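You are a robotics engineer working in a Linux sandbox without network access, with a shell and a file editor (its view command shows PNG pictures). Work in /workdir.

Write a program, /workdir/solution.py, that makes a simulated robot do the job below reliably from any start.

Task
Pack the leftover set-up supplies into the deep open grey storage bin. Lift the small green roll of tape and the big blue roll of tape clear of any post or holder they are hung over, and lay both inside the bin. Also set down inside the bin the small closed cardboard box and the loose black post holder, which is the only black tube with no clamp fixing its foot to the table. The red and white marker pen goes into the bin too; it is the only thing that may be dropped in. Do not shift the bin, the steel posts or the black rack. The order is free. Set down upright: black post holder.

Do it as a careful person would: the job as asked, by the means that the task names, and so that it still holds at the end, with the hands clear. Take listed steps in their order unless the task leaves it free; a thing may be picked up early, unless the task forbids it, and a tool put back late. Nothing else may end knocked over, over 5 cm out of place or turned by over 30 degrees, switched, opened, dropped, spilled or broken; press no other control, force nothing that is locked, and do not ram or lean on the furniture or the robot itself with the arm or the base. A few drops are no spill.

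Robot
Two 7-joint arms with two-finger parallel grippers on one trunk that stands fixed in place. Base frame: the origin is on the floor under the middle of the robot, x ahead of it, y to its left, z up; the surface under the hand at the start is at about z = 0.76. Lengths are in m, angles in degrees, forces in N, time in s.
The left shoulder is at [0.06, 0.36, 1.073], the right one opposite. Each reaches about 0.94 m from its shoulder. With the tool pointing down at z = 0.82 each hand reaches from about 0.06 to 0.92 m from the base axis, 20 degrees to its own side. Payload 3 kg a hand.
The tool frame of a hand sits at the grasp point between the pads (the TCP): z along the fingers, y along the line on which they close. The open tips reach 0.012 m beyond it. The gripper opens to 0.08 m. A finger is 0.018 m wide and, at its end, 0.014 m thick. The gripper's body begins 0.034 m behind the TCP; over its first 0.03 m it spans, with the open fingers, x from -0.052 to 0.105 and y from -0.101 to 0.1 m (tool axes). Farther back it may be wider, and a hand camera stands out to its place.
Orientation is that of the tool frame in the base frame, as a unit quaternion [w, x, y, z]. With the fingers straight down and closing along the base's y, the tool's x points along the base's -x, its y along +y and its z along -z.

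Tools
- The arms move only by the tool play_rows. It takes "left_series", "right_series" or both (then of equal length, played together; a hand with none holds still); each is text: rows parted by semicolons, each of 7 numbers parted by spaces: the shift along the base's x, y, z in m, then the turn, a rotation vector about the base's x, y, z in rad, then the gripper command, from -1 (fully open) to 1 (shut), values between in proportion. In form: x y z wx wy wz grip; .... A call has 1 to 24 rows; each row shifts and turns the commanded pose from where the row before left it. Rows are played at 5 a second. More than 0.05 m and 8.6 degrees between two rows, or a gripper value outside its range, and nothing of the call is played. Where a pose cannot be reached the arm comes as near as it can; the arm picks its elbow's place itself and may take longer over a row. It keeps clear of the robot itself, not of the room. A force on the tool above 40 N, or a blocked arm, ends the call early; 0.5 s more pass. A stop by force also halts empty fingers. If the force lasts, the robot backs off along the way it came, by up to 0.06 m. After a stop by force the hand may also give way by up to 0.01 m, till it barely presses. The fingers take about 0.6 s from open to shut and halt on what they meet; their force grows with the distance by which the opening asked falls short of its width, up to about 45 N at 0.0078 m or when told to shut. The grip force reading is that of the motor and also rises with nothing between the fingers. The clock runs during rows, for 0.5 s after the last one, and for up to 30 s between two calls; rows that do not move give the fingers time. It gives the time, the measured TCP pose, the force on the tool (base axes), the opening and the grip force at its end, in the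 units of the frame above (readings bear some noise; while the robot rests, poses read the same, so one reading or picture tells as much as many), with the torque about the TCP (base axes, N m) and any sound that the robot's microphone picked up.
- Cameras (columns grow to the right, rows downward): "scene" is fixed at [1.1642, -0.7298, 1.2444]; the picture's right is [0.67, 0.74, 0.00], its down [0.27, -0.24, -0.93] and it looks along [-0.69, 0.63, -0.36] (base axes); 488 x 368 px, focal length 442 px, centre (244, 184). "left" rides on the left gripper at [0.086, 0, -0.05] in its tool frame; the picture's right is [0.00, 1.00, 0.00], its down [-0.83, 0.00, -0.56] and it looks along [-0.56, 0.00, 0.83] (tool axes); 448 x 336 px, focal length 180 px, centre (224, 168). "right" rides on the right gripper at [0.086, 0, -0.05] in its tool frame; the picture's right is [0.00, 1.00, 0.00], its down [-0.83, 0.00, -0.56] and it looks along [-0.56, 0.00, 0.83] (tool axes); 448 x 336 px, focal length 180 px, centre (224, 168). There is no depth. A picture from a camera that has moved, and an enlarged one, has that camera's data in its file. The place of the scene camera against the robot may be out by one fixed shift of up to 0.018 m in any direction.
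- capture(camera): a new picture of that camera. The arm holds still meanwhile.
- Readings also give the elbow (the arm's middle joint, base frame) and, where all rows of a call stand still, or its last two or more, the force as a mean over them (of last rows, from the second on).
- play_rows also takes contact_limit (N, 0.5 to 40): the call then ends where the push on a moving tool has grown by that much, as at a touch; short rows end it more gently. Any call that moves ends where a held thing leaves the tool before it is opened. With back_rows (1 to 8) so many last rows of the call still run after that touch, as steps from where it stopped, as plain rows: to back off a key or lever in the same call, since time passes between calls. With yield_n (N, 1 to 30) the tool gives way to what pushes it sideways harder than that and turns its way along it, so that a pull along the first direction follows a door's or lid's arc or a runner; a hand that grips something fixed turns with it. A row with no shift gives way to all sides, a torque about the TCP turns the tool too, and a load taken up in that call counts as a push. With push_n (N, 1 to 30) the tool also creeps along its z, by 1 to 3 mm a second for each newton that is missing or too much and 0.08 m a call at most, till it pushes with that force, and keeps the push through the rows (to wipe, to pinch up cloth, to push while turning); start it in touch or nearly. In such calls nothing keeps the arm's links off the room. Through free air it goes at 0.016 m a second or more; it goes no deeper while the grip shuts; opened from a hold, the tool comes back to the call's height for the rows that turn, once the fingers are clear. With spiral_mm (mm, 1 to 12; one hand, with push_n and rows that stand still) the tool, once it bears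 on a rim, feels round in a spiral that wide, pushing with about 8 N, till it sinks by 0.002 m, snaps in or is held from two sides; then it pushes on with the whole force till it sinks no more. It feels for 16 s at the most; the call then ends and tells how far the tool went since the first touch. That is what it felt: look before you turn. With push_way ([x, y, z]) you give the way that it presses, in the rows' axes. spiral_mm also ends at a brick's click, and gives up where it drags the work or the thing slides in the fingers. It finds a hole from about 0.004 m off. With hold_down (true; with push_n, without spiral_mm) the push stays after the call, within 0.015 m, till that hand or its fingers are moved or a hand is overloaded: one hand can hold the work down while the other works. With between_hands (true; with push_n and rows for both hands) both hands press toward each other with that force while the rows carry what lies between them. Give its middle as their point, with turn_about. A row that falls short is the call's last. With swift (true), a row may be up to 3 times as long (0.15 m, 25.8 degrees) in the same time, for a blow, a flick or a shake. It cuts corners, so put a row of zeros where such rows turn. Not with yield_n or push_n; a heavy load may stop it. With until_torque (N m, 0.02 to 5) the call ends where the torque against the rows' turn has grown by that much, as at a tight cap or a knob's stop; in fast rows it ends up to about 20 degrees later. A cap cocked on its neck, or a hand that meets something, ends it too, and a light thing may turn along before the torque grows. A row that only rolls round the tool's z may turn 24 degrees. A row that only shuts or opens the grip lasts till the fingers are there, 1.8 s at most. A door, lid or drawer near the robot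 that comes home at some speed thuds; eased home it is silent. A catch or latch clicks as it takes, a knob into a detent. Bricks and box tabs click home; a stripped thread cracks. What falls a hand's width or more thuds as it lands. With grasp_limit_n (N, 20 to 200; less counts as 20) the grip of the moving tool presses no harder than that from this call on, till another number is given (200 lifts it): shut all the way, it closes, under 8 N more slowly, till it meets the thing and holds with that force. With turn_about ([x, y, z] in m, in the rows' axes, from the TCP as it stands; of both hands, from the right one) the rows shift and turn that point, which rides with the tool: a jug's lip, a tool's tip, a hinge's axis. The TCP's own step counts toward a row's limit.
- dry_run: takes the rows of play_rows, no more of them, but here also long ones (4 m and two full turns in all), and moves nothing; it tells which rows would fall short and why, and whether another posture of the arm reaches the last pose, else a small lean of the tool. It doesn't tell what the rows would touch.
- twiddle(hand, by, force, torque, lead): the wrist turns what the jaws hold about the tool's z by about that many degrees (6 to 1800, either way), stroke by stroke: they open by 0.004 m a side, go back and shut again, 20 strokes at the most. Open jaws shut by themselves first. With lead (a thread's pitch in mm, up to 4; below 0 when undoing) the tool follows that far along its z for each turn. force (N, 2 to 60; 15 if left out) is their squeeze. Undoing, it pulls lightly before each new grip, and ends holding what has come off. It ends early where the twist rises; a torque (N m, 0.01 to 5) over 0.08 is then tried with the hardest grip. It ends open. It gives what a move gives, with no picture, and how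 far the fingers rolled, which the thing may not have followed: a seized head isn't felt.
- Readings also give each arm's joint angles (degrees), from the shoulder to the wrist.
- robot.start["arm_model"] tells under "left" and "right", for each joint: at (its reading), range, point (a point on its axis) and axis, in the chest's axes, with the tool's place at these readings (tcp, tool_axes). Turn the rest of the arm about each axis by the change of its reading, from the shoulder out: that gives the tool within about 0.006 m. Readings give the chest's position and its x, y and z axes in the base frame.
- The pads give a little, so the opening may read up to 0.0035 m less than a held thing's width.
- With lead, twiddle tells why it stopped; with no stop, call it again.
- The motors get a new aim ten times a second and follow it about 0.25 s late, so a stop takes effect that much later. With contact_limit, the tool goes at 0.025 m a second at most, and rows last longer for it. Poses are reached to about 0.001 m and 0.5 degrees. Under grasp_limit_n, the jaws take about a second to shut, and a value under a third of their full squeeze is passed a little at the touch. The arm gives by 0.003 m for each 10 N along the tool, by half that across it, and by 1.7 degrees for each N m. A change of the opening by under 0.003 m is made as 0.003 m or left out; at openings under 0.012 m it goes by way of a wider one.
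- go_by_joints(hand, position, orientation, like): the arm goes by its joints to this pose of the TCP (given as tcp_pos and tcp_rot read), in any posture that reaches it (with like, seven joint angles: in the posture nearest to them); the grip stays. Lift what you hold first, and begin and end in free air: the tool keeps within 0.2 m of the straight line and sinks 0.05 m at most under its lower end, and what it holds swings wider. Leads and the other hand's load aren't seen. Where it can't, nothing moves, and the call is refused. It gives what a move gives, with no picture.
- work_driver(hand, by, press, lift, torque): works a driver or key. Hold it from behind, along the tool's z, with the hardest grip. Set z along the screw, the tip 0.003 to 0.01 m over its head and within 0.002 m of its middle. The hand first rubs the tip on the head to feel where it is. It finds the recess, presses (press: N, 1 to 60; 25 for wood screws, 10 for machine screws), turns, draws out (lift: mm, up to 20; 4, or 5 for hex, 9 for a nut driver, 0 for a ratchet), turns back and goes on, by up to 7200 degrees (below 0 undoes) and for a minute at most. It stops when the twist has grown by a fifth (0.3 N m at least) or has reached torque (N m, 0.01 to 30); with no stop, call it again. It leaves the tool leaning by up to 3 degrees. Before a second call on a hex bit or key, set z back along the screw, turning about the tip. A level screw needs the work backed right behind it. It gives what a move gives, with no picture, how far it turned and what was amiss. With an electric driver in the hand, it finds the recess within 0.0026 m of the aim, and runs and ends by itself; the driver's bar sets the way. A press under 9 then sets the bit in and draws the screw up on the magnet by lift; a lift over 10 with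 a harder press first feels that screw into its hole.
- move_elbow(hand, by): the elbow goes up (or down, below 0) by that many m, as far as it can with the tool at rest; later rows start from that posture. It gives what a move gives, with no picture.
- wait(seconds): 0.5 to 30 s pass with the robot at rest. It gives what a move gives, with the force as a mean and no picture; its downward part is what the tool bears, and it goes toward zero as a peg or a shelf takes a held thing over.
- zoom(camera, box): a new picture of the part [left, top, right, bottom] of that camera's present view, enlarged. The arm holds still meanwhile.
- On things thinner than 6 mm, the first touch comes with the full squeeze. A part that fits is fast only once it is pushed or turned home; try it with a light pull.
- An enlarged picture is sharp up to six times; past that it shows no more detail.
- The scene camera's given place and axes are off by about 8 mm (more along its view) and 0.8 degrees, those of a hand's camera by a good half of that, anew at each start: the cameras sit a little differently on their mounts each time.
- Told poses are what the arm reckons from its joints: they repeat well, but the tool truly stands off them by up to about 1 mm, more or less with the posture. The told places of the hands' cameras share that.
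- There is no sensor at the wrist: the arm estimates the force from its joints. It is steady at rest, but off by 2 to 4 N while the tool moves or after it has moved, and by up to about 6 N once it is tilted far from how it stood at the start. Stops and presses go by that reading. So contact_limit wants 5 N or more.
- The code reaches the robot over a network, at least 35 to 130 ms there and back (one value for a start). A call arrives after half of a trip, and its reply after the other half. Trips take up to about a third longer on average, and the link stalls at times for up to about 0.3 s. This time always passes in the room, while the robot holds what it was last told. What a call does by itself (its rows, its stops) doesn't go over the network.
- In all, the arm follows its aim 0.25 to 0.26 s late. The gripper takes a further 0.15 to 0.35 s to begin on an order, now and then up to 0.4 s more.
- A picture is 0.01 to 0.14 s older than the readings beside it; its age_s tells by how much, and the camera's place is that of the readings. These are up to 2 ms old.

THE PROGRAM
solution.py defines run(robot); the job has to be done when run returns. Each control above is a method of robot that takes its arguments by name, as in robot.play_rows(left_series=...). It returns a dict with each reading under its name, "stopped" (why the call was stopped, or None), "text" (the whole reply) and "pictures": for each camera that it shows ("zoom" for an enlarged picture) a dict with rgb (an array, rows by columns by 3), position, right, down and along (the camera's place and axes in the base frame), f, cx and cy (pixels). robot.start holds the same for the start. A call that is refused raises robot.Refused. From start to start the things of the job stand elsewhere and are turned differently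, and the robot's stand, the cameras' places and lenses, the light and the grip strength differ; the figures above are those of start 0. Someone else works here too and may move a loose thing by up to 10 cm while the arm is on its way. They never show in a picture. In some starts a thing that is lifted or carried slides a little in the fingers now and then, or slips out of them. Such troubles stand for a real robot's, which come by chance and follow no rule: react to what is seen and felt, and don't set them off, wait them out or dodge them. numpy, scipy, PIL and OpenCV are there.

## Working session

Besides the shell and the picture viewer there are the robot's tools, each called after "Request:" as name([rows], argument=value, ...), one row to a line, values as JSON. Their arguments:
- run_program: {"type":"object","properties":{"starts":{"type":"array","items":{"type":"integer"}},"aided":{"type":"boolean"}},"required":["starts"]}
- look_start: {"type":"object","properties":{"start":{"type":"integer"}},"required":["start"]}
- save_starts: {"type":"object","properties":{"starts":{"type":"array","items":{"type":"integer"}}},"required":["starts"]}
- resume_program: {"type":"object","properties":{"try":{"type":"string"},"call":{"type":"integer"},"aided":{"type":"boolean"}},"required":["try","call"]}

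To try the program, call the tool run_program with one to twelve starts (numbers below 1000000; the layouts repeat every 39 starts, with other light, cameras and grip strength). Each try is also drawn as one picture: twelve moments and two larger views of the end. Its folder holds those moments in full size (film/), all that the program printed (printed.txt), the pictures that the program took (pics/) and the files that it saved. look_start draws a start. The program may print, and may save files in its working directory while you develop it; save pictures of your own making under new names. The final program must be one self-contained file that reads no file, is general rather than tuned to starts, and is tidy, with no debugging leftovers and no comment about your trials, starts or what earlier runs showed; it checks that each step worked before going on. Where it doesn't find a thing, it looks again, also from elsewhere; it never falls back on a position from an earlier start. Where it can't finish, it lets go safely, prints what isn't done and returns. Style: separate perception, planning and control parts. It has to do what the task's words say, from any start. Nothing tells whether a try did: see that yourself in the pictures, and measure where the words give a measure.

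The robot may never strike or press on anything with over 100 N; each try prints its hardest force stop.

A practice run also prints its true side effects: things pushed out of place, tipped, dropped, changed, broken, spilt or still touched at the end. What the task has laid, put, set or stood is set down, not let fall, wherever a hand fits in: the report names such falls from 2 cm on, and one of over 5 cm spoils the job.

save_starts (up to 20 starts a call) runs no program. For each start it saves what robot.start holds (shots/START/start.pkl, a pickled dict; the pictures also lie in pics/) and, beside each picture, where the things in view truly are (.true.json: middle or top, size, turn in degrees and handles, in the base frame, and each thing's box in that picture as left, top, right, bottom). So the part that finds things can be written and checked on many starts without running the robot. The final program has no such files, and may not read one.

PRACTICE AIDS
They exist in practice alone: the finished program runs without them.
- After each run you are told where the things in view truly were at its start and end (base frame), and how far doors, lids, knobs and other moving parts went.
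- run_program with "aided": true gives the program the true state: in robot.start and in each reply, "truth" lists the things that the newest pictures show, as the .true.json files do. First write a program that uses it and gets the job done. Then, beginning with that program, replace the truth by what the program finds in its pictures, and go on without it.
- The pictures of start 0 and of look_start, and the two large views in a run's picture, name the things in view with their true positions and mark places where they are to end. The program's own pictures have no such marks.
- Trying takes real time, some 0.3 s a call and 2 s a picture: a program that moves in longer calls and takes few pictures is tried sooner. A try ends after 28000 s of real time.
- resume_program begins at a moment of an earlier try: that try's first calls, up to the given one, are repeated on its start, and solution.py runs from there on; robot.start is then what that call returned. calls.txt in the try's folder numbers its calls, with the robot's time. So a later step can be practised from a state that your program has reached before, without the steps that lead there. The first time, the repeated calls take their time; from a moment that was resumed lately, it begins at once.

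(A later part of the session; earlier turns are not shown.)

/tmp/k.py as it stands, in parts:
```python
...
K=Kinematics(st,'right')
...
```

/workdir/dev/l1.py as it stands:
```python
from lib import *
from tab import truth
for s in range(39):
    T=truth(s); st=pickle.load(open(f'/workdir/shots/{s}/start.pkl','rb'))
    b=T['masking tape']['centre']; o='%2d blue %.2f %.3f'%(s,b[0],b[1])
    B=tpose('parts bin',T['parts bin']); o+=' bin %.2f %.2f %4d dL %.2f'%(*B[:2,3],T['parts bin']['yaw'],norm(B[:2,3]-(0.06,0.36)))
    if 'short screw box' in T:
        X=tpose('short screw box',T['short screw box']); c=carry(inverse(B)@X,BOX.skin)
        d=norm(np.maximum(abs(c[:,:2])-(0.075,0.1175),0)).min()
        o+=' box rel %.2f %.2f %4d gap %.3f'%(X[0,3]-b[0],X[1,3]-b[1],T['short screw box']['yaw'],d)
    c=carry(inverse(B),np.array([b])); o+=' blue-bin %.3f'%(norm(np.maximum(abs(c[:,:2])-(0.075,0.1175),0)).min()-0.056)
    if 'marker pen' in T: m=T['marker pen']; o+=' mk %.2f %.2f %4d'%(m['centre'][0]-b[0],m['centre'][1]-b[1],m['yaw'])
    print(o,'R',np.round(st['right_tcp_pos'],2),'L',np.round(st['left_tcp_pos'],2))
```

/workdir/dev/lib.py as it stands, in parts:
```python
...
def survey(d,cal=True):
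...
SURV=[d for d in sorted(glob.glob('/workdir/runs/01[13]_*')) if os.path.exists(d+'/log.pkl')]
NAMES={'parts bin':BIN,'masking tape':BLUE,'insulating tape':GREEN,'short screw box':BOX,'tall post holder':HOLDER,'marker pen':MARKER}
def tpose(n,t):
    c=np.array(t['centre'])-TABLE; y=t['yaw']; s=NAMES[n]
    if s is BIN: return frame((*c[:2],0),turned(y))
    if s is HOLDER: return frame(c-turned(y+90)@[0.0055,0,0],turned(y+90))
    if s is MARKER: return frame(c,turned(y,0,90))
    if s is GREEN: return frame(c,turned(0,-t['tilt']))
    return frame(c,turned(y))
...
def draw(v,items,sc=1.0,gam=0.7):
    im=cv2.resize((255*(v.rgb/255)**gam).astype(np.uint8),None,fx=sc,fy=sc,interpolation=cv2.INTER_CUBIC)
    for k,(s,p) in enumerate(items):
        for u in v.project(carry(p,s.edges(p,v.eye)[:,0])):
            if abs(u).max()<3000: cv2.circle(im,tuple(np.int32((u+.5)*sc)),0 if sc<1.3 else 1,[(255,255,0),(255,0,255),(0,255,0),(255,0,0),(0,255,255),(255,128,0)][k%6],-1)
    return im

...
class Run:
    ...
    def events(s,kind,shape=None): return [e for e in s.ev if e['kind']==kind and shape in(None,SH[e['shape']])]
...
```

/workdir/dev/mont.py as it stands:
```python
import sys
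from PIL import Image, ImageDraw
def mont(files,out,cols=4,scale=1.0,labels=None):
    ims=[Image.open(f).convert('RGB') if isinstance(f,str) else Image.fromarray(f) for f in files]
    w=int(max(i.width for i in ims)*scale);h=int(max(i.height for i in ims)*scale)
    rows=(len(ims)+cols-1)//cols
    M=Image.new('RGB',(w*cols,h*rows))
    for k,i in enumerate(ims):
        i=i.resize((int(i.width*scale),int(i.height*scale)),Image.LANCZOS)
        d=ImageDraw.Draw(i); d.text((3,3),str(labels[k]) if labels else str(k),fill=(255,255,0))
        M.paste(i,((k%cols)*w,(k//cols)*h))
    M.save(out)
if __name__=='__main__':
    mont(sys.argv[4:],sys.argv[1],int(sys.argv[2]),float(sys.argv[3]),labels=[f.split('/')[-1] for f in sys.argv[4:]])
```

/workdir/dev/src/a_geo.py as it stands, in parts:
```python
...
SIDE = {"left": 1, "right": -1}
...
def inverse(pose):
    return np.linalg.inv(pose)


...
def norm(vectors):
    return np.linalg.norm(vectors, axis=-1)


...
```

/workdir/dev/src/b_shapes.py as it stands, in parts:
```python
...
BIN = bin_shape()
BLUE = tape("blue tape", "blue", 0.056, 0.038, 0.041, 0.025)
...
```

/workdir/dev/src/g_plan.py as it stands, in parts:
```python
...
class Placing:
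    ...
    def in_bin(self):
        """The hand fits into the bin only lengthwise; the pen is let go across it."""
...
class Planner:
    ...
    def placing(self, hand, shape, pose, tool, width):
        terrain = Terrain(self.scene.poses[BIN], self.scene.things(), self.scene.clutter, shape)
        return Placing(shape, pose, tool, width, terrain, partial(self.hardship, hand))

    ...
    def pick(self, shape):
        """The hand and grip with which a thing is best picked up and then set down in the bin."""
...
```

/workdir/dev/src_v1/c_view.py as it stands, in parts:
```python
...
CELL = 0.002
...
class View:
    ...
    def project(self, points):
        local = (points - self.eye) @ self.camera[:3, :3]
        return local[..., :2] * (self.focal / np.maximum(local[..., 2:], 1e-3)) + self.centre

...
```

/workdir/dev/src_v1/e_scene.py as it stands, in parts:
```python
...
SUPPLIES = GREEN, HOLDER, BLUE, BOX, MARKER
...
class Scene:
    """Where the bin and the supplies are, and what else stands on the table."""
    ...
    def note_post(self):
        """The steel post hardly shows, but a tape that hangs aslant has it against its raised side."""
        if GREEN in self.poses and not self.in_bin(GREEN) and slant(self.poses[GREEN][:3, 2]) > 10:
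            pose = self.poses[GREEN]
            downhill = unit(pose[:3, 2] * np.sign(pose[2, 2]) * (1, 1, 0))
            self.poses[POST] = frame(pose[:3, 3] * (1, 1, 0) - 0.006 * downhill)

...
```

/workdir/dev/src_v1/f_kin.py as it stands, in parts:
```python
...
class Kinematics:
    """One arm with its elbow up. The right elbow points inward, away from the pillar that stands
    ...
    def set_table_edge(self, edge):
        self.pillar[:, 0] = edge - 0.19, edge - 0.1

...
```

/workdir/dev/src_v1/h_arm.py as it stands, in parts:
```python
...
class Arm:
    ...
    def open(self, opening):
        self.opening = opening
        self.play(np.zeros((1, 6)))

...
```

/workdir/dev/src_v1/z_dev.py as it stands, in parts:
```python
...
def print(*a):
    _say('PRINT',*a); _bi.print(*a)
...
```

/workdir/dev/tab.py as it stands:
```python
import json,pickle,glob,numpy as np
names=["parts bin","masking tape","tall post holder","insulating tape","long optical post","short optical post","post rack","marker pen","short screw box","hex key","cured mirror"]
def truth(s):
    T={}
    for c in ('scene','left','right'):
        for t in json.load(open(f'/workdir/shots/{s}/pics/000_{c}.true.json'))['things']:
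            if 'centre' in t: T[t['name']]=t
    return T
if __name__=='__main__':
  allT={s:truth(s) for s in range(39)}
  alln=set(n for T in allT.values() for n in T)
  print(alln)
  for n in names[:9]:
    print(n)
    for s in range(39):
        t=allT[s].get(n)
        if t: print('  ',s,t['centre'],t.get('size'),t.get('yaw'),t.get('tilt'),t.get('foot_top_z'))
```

```bash
cd /workdir/dev && cat > q3.py <<'E'
from lib import *
from tab import truth
R=Run('014_start10'); H0=R.events('pick')[-1]['clutter'].astype(np.float32); b0=np.array([0.62,0.183])
for s in map(int,sys.argv[1:]) if len(sys.argv)>1 else range(39):
    T=truth(s); st=pickle.load(open(f'/workdir/shots/{s}/start.pkl','rb')); K={h:Kinematics(st,h) for h in SIDE}
    S=Scene(); S.poses={NAMES[n]:tpose(n,t) for n,t in T.items() if n in NAMES}; S.note_post()
    b=S.poses[BLUE][:2,3]; K['right'].set_table_edge(b[0]-0.16); S.clutter.edge=b[0]-0.16
    S.clutter.known=ndimage.shift(H0,np.rint((b-b0)/CELL),order=0,mode='nearest')
    P=Planner(S,K); B=inverse(S.poses[BIN]); o='%2d'%s; t0=time.time()
    for sh in SUPPLIES:
        if sh not in S.poses: o+=' | ?'; continue
        pk=P.pick(sh)
        if pk.hand is None: o+=' | NOGRIP'; S.poses.pop(sh); continue
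        pl=P.placing(pk.hand,sh,S.poses[sh],pk.tool,pk.width).in_bin()
        if pl.tool is None: o+=' | %s NOPLACE'%pk.hand[0]; S.poses.pop(sh); continue
        fall=(pl.tool@inverse(pk.tool)@S.poses[sh]-pl.rest)[2,3]
        o+=' | %s%s %4.1f+%4.1f %3.0f,%3.0f f%2.0f'%(pk.hand[0],'k' if pk.width==0.039 else ' ',pk.cost-pl.cost,pl.cost,*((B@pl.rest)[:2,3]*1000),fall*1000)
        S.poses[sh]=pl.rest
    print(o,'%.0fs'%(time.time()-t0),flush=True)
E
(timeout 560 python q3.py $(seq 0 2 38) > q3a.txt 2>&1 &) ; timeout 560 python q3.py $(seq 1 2 38) > q3b.txt 2>&1; sleep 5; sort -n q3a.txt q3b.txt
```

```text
 0 | l   2.4+ 9.0   9, 33 f30 | rk  0.3+ 1.3  48,-70 f 0 | l   0.0+ 2.1   8, 33 f14 | r   2.3+ 1.9 -18,-58 f 8 | l   3.2+ 3.1   0, 39 f26 25s
 1 | l  11.0+ 7.3   9, 34 f28 | lk  0.0+ 1.0 -45,-70 f-0 | l   0.0+ 2.1   8, 34 f14 | r   3.4+ 2.2  20,-59 f 9 | l   1.4+ 2.8   0, 39 f25 33s
 2 | l   3.0+ 8.0   9, 32 f28 | lk  0.5+ 0.3  48,-70 f 0 | l   0.0+ 2.2   8, 32 f12 | r   0.4+ 1.0 -19,-58 f 6 | l   0.7+ 2.8   0, 39 f25 18s
 3 | l NOPLACE | rk  0.3+ 1.3  48,-70 f 0 | l   0.0+ 2.1   8, 33 f12 | NOGRIP | l   1.0+ 2.8  -0, 39 f49 24s
 4 | l  12.7+ 7.8   9, 32 f27 | r   0.1+ 2.7 -38,-70 f 0 | r   0.0+ 3.3   9, 34 f12 | r   0.6+ 3.0  22,-54 f 7 | l  13.1+ 2.8   0, 39 f25 30s
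 5 | l  10.5+ 7.6   9, 34 f29 | lk  0.0+ 1.0 -45,-70 f 0 | r   0.0+ 2.1   8, 34 f14 | r   1.1+ 1.2  20,-58 f 6 | l   0.6+ 3.1   0, 39 f28 23s
 6 | l  10.5+ 7.6  -9, 33 f29 | lk  0.0+ 1.0 -45,-70 f-0 | l   0.0+ 2.1  -8, 33 f13 | r   1.0+ 1.6  20,-60 f11 | l   0.0+ 2.9   0, 38 f24 22s
 7 | l  11.0+ 7.4  -9, 32 f27 | lk  0.0+ 1.0 -45,-70 f 0 | l   0.0+ 3.2  -9, 34 f12 | r   0.5+ 1.1  20,-57 f 6 | l   0.6+ 3.1   0, 38 f29 19s
 8 | l   2.4+ 7.6  -9, 33 f29 | lk  0.0+ 1.0 -45,-70 f 0 | l   0.0+ 2.1  -8, 33 f12 | r  12.1+ 1.4  20,-57 f 9 | l   1.2+ 3.1  -0, 38 f28 27s
 9 | l  10.5+ 7.6   9, 34 f29 | lk  0.0+ 1.0 -45,-70 f-0 | l   0.0+ 2.7   8, 34 f15 | r   0.6+ 1.1  20,-60 f 7 | l   0.8+ 2.8   0, 39 f25 24s
10 | l  10.5+ 7.6   9, 34 f29 | lk  0.0+ 1.0 -45,-70 f 0 | l   0.0+ 2.1   8, 34 f14 | r   0.5+ 0.9  20,-58 f 5 | l   0.4+ 2.8   0, 39 f24 27s
11 | l  10.5+ 7.9   9, 33 f29 | lk  0.7+ 1.2  48,-70 f 0 | r   0.0+ 2.0   8, 33 f13 | r   0.0+ 1.3 -19,-57 f 6 | l   0.6+ 2.8   0, 39 f24 26s
12 | l   3.0+ 7.6   9, 34 f29 | lk  0.0+ 1.0 -45,-70 f-0 | r   0.0+ 2.2   8, 34 f15 | r   3.0+ 5.8  23,-55 f25 | l   1.4+ 3.5   0, 39 f27 26s
13 | l   3.0+ 7.9   9, 37 f29 | lk  0.0+ 1.0 -45,-70 f-0 | l   0.0+ 2.0   8, 37 f13 | r   1.3+ 0.9  20,-56 f 5 | l   0.5+ 3.1   0, 39 f27 22s
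14 | l NOPLACE | rk  1.2+ 0.2 -48,-70 f 0 | r   0.0+ 2.1  -8, 33 f12 | r   1.2+ 1.4  19,-58 f 9 | l   1.5+ 2.9   0, 38 f25 24s
15 | l   2.4+ 7.6   9, 34 f29 | rk  0.0+ 1.0  45,-70 f-0 | l   0.0+ 2.1   8, 34 f14 | r   3.0+ 1.7 -20,-57 f 6 | l   1.0+ 3.0   0, 39 f29 22s
16 | l  11.3+ 7.6   9, 34 f29 | lk  0.2+ 1.0  45,-70 f-0 | l   0.0+ 2.1   8, 34 f14 | r   0.9+ 0.9 -19,-57 f 5 | l   0.5+ 2.8   0, 39 f24 20s
17 | l  10.5+ 7.6   9, 34 f29 | lk  0.0+ 1.0 -45,-70 f-0 | r   0.0+ 2.2   8, 34 f14 | r   0.0+ 1.2  20,-59 f 8 | l   0.6+ 2.8   0, 39 f25 26s
18 | l  10.5+ 8.0   9, 33 f29 | lk  0.7+ 1.3  48,-69 f 0 | l   0.0+ 2.1   8, 33 f12 | r   3.0+ 1.3 -19,-57 f 6 | l   1.1+ 3.1   0, 38 f28 25s
19 | l   2.4+ 7.6   9, 34 f29 | rk  0.3+ 0.6  48,-70 f 0 | l   0.0+ 2.1   8, 34 f14 | r   0.1+ 1.0 -20,-57 f 6 | r   0.0+ 2.8   0, 39 f24 22s
20 | l   2.4+ 7.6   9, 34 f29 | lk  0.2+ 1.0  45,-70 f-0 | l   0.0+ 2.1   8, 34 f14 | r   1.3+ 1.5 -20,-58 f10 | l   1.2+ 3.0   0, 39 f29 24s
21 | l   2.4+ 7.6  -9, 33 f29 | lk  0.0+ 1.0 -45,-70 f 0 | l   0.0+ 2.3  -8, 33 f14 | r   3.0+ 1.1  19,-57 f 6 | l   0.6+ 3.1   0, 38 f28 34s
22 | l  12.8+ 7.9  -9, 32 f27 | lk  0.0+ 1.1 -45,-70 f-0 | l   0.2+ 2.4  -8, 33 f14 | r   0.0+ 1.2  20,-59 f 7 | l   0.0+ 4.3   2, 39 f30 24s
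23 | l  10.5+ 8.4   9, 33 f29 | lk  0.8+ 1.7  45,-70 f 0 | l   0.0+ 2.1   8, 33 f12 | r   0.7+ 1.2 -20,-58 f 8 | l   0.9+ 2.8  -0, 39 f24 28s
24 | l  12.7+ 7.4  -9, 32 f27 | lk  0.0+ 1.0 -45,-70 f-0 | l   0.0+ 3.6  -8, 36 f20 | r   1.5+ 1.1  20,-57 f 7 | l   0.6+ 3.2   0, 39 f32 25s
25 | l  10.5+ 7.6   9, 34 f29 | lk  0.4+ 0.2  48,-70 f 0 | l   0.0+ 2.1   8, 34 f12 | r  11.7+ 1.2 -20,-58 f 6 | l   0.9+ 3.0   0, 39 f28 23s
26 | l   3.0+ 7.6   9, 34 f29 | lk  0.0+ 1.0 -45,-70 f-0 | l   0.0+ 2.4   8, 34 f15 | r   2.2+ 0.8  20,-58 f 5 | l   0.6+ 2.8   0, 39 f25 21s
27 | l   2.4+ 7.6   9, 34 f29 | lk  0.0+ 1.0 -45,-70 f 0 | l   0.0+ 2.1   8, 34 f14 | r   3.5+ 1.1  20,-59 f 7 | l  11.0+ 2.8   0, 39 f24 24s
28 | l  11.3+ 7.6   9, 37 f29 | lk  0.0+ 1.0 -45,-70 f 0 | l   0.0+ 3.5   8, 36 f13 | r   0.0+ 0.9  20,-56 f 5 | l   0.3+ 2.8  -0, 39 f25 18s
29 | l  13.0+ 7.3  -9, 33 f28 | lk  0.0+ 1.0 -45,-70 f 0 | l   0.2+ 2.3  -8, 33 f15 | r   0.0+ 1.1  19,-57 f 6 | l   2.1+ 2.8  -0, 39 f26 12s
30 | l  11.0+ 7.3   9, 34 f28 | lk  0.5+ 0.3  48,-70 f 0 | r   0.0+ 2.1   8, 34 f14 | r   0.9+ 1.0 -20,-57 f 6 | l   0.5+ 2.8   0, 39 f24 26s
31 | l   2.8+ 7.6   9, 34 f29 | lk  0.0+ 1.0 -45,-70 f 0 | r   0.0+ 3.3   9, 34 f12 | r  15.0+ 1.4  20,-58 f 9 | l   0.7+ 3.7  -0, 39 f33 22s
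32 | l  11.0+ 7.3  -9, 33 f28 | rk  0.0+ 1.0  45,-70 f 0 | l   0.0+ 3.3  -9, 33 f12 | r   1.9+ 1.4 -20,-59 f 9 | r   0.3+ 2.8   0, 39 f25 38s
33 | l   2.4+ 7.6   9, 34 f29 | lk  0.0+ 1.0 -45,-70 f 0 | r   0.0+ 2.5   8, 34 f15 | l   0.0+ 1.7  19,-58 f 6 | l   0.6+ 3.1   0, 38 f29 26s
34 | l  10.5+ 7.6   9, 34 f29 | lk  0.0+ 1.0 -45,-70 f 0 | r   0.0+ 2.1   8, 34 f14 | r   3.3+ 1.3  20,-60 f 9 | r   0.8+ 2.8   0, 39 f24 28s
35 | l  10.5+ 7.6   9, 34 f29 | lk  0.5+ 0.2  48,-70 f 0 | l   0.0+ 2.1   8, 34 f12 | r   0.6+ 1.1 -20,-57 f 6 | l   2.0+ 3.0   0, 39 f28 24s
37 | l  11.0+ 7.8   9, 32 f27 | lk  0.5+ 1.8  48,-64 f 0 | l   0.0+ 2.0   8, 33 f13 | r   3.0+ 1.0 -20,-57 f 6 | l   2.3+ 3.0  -0, 39 f25 26s
```

```bash
cd /workdir/dev && tail -3 q3a.txt; python l1.py | cut -c1-100; cat > q4.py <<'E'
from lib import *
ims=[]
for d in SURV:
    s=int(d.split('start')[1])%39
    if s not in (3,25,31,0,4,34): continue
    V,T=survey(d); tb=T['short screw box']; p=tpose('short screw box',tb)
    v=min(V['right'][1:],key=lambda v:norm(v.project(p[None,:3,3])[0]-(224,130)))
    ims.append(draw(v,[])); print(s,tb)
mont(ims,'v/a.png',3,1.2)
E
python q4.py
```

```text
34 | l  10.5+ 7.6   9, 34 f29 | lk  0.0+ 1.0 -45,-70 f 0 | r   0.0+ 2.1   8, 34 f14 | r   3.3+ 1.3  20,-60 f 9 | r   0.8+ 2.8   0, 39 f24 28s
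36 | l  11.0+ 7.3  -9, 33 f28 | lk  0.0+ 1.0 -45,-70 f 0 | l   0.0+ 2.1  -8, 33 f12 | l   1.5+ 1.7  19,-58 f10 | l   2.9+ 2.8  -0, 39 f25 19s
38 | l  11.0+ 7.7  -9, 32 f27 | lk  0.0+ 1.0 -45,-70 f 0 | l   0.3+ 2.2  -8, 32 f12 | r   2.1+ 1.4  20,-60 f10 | l   0.6+ 3.0  -0, 39 f30 11s
 0 blue 0.57 0.033 bin 0.52 -0.22   83 dL 0.74 box rel 0.10 -0.55 -178 gap 0.180 blue-bin 0.123 mk 0
 1 blue 0.52 0.083 bin 0.48 -0.17 -162 dL 0.68 box rel -0.09 -0.55  137 gap 0.117 blue-bin 0.059 mk 
 2 blue 0.67 0.133 bin 0.62 -0.08   28 dL 0.72 box rel 0.06 -0.48  152 gap 0.116 blue-bin 0.026 mk -
 3 blue 0.57 0.033 bin 0.51 -0.25   75 dL 0.76 box rel -0.08 -0.44 -174 gap 0.032 blue-bin 0.162 mk 
 4 blue 0.72 0.083 bin 0.65 -0.16  -10 dL 0.79 box rel -0.01 -0.45   70 gap 0.023 blue-bin 0.082 mk 
 5 blue 0.62 0.133 bin 0.61 -0.14 -175 dL 0.74 box rel -0.05 -0.53 -169 gap 0.093 blue-bin 0.100 mk 
 6 blue 0.62 0.133 bin 0.56 -0.08  -88 dL 0.67 box rel -0.10 -0.55 -129 gap 0.205 blue-bin 0.082 mk 
 7 blue 0.57 0.183 bin 0.51 -0.04 -112 dL 0.60 box rel -0.03 -0.54  -90 gap 0.160 blue-bin 0.102 mk 
 8 blue 0.57 0.133 bin 0.50 -0.15  -77 dL 0.68 box rel 0.04 -0.59    6 gap 0.212 blue-bin 0.132 mk -
 9 blue 0.62 0.133 bin 0.52 -0.06   -7 dL 0.63 box rel 0.02 -0.55  -88 gap 0.191 blue-bin 0.034 mk -
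10 blue 0.62 0.183 bin 0.58 -0.11   17 dL 0.70 box rel 0.01 -0.49  -70 gap 0.048 blue-bin 0.100 mk -
11 blue 0.67 0.083 bin 0.60 -0.13  109 dL 0.73 box rel -0.08 -0.43   11 gap 0.090 blue-bin 0.047 mk 
12 blue 0.67 0.133 bin 0.65 -0.13 -173 dL 0.76 box rel 0.08 -0.58  133 gap 0.158 blue-bin 0.083 mk -
13 blue 0.67 0.133 bin 0.61 -0.13 -153 dL 0.74 box rel -0.13 -0.53   16 gap 0.090 blue-bin 0.073 mk 
14 blue 0.72 0.033 bin 0.67 -0.16   79 dL 0.80 box rel -0.11 -0.43  149 gap 0.126 blue-bin 0.066 mk 
15 blue 0.57 0.033 bin 0.47 -0.17  175 dL 0.67 box rel -0.09 -0.58  -79 gap 0.210 blue-bin 0.035 mk 
16 blue 0.67 0.233 bin 0.59 -0.03  103 dL 0.66 box rel -0.15 -0.44  -87 gap 0.033 blue-bin 0.113 mk 
17 blue 0.62 0.133 bin 0.55 -0.19  152 dL 0.74 box rel 0.03 -0.52  173 gap 0.054 blue-bin 0.146 mk 0
18 blue 0.67 0.083 bin 0.59 -0.14  106 dL 0.73 box rel -0.14 -0.55   98 gap 0.179 blue-bin 0.061 mk 
19 blue 0.62 0.033 bin 0.55 -0.12   90 dL 0.69 box rel 0.02 -0.50  159 gap 0.225 blue-bin 0.022 mk -
20 blue 0.57 0.233 bin 0.50 0.01   89 dL 0.57 box rel -0.00 -0.58 -144 gap 0.229 blue-bin 0.095 mk -
21 blue 0.57 0.033 bin 0.49 -0.23  -89 dL 0.73 box rel -0.05 -0.47  -17 gap 0.085 blue-bin 0.133 mk 
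22 blue 0.72 0.133 bin 0.64 -0.18  177 dL 0.80 box rel -0.08 -0.54 -104 gap 0.053 blue-bin 0.148 mk 
23 blue 0.67 0.083 bin 0.59 -0.13   89 dL 0.73 box rel -0.12 -0.41  -74 gap 0.073 blue-bin 0.086 mk 
24 blue 0.72 0.083 bin 0.66 -0.15 -137 dL 0.78 box rel 0.09 -0.52  -43 gap 0.151 blue-bin 0.074 mk -
25 blue 0.52 0.233 bin 0.46 -0.00  125 dL 0.54 box rel 0.10 -0.47  -84 gap 0.152 blue-bin 0.051 mk 0
26 blue 0.67 0.133 bin 0.60 -0.11 -174 dL 0.72 box rel -0.12 -0.47 -152 gap 0.054 blue-bin 0.063 mk 
27 blue 0.57 0.033 bin 0.50 -0.18   -7 dL 0.70 box rel -0.13 -0.53   26 gap 0.158 blue-bin 0.042 mk 
28 blue 0.67 0.233 bin 0.59 -0.05 -168 dL 0.67 box rel 0.03 -0.51  111 gap 0.086 blue-bin 0.099 mk -
29 blue 0.72 0.183 bin 0.67 0.02  -84 dL 0.69 box rel -0.12 -0.41  -12 gap 0.121 blue-bin 0.022 mk 0
30 blue 0.62 0.133 bin 0.59 -0.16  -15 dL 0.75 box rel 0.00 -0.54  101 gap 0.068 blue-bin 0.119 mk -
31 blue 0.67 0.033 bin 0.57 -0.24 -167 dL 0.79 box rel 0.08 -0.59  -21 gap 0.183 blue-bin 0.094 mk 0
32 blue 0.62 0.083 bin 0.55 -0.12 -106 dL 0.69 box rel 0.06 -0.44  102 gap 0.099 blue-bin 0.080 mk -
33 blue 0.57 0.233 bin 0.51 -0.03   31 dL 0.59 box rel -0.11 -0.56  -24 gap 0.137 blue-bin 0.078 mk 
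34 blue 0.67 0.083 bin 0.60 -0.18 -166 dL 0.76 box rel -0.09 -0.47  -26 gap 0.034 blue-bin 0.075 mk 
35 blue 0.62 0.133 bin 0.55 -0.08  109 dL 0.66 box rel -0.11 -0.42  102 gap 0.056 blue-bin 0.053 mk 
36 blue 0.52 0.133 bin 0.47 -0.04  -91 dL 0.57 box rel 0.04 -0.41  -28 gap 0.111 blue-bin 0.046 mk 0
37 blue 0.62 0.133 bin 0.61 -0.16    9 dL 0.76 box rel -0.04 -0.55  125 gap 0.077 blue-bin 0.118 mk 
38 blue 0.52 0.183 bin 0.46 -0.02 -120 dL 0.55 box rel 0.05 -0.53 -164 gap 0.179 blue-bin 0.078 mk 0
0 {'name': 'short screw box', 'centre': [0.673, -0.514, 0.785], 'size': [0.085, 0.06, 0.05], 'yaw': -178.0, 'tilt': 0, 'foot_top_z': [0.76, 0.81]}
3 {'name': 'short screw box', 'centre': [0.487, -0.404, 0.785], 'size': [0.085, 0.06, 0.05], 'yaw': -174.0, 'tilt': 0, 'foot_top_z': [0.76, 0.81]}
4 {'name': 'short screw box', 'centre': [0.707, -0.364, 0.785], 'size': [0.085, 0.06, 0.05], 'yaw': 70.0, 'tilt': 0, 'foot_top_z': [0.76, 0.81]}
25 {'name': 'short screw box', 'centre': [0.616, -0.233, 0.785], 'size': [0.085, 0.06, 0.05], 'yaw': -84.0, 'tilt': 0, 'foot_top_z': [0.76, 0.81]}
3 {'name': 'short screw box', 'centre': [0.487, -0.404, 0.785], 'size': [0.085, 0.06, 0.05], 'yaw': -174.0, 'tilt': 0, 'foot_top_z': [0.76, 0.81]}
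31 {'name': 'short screw box', 'centre': [0.746, -0.559, 0.785], 'size': [0.085, 0.06, 0.05], 'yaw': -21.0, 'tilt': 0, 'foot_top_z': [0.76, 0.81]}
34 {'name': 'short screw box', 'centre': [0.578, -0.389, 0.785], 'size': [0.085, 0.06, 0.05], 'yaw': -26.0, 'tilt': 0, 'foot_top_z': [0.76, 0.81]}
4 {'name': 'short screw box', 'centre': [0.707, -0.364, 0.785], 'size': [0.085, 0.06, 0.05], 'yaw': 70.0, 'tilt': 0, 'foot_top_z': [0.76, 0.81]}
```

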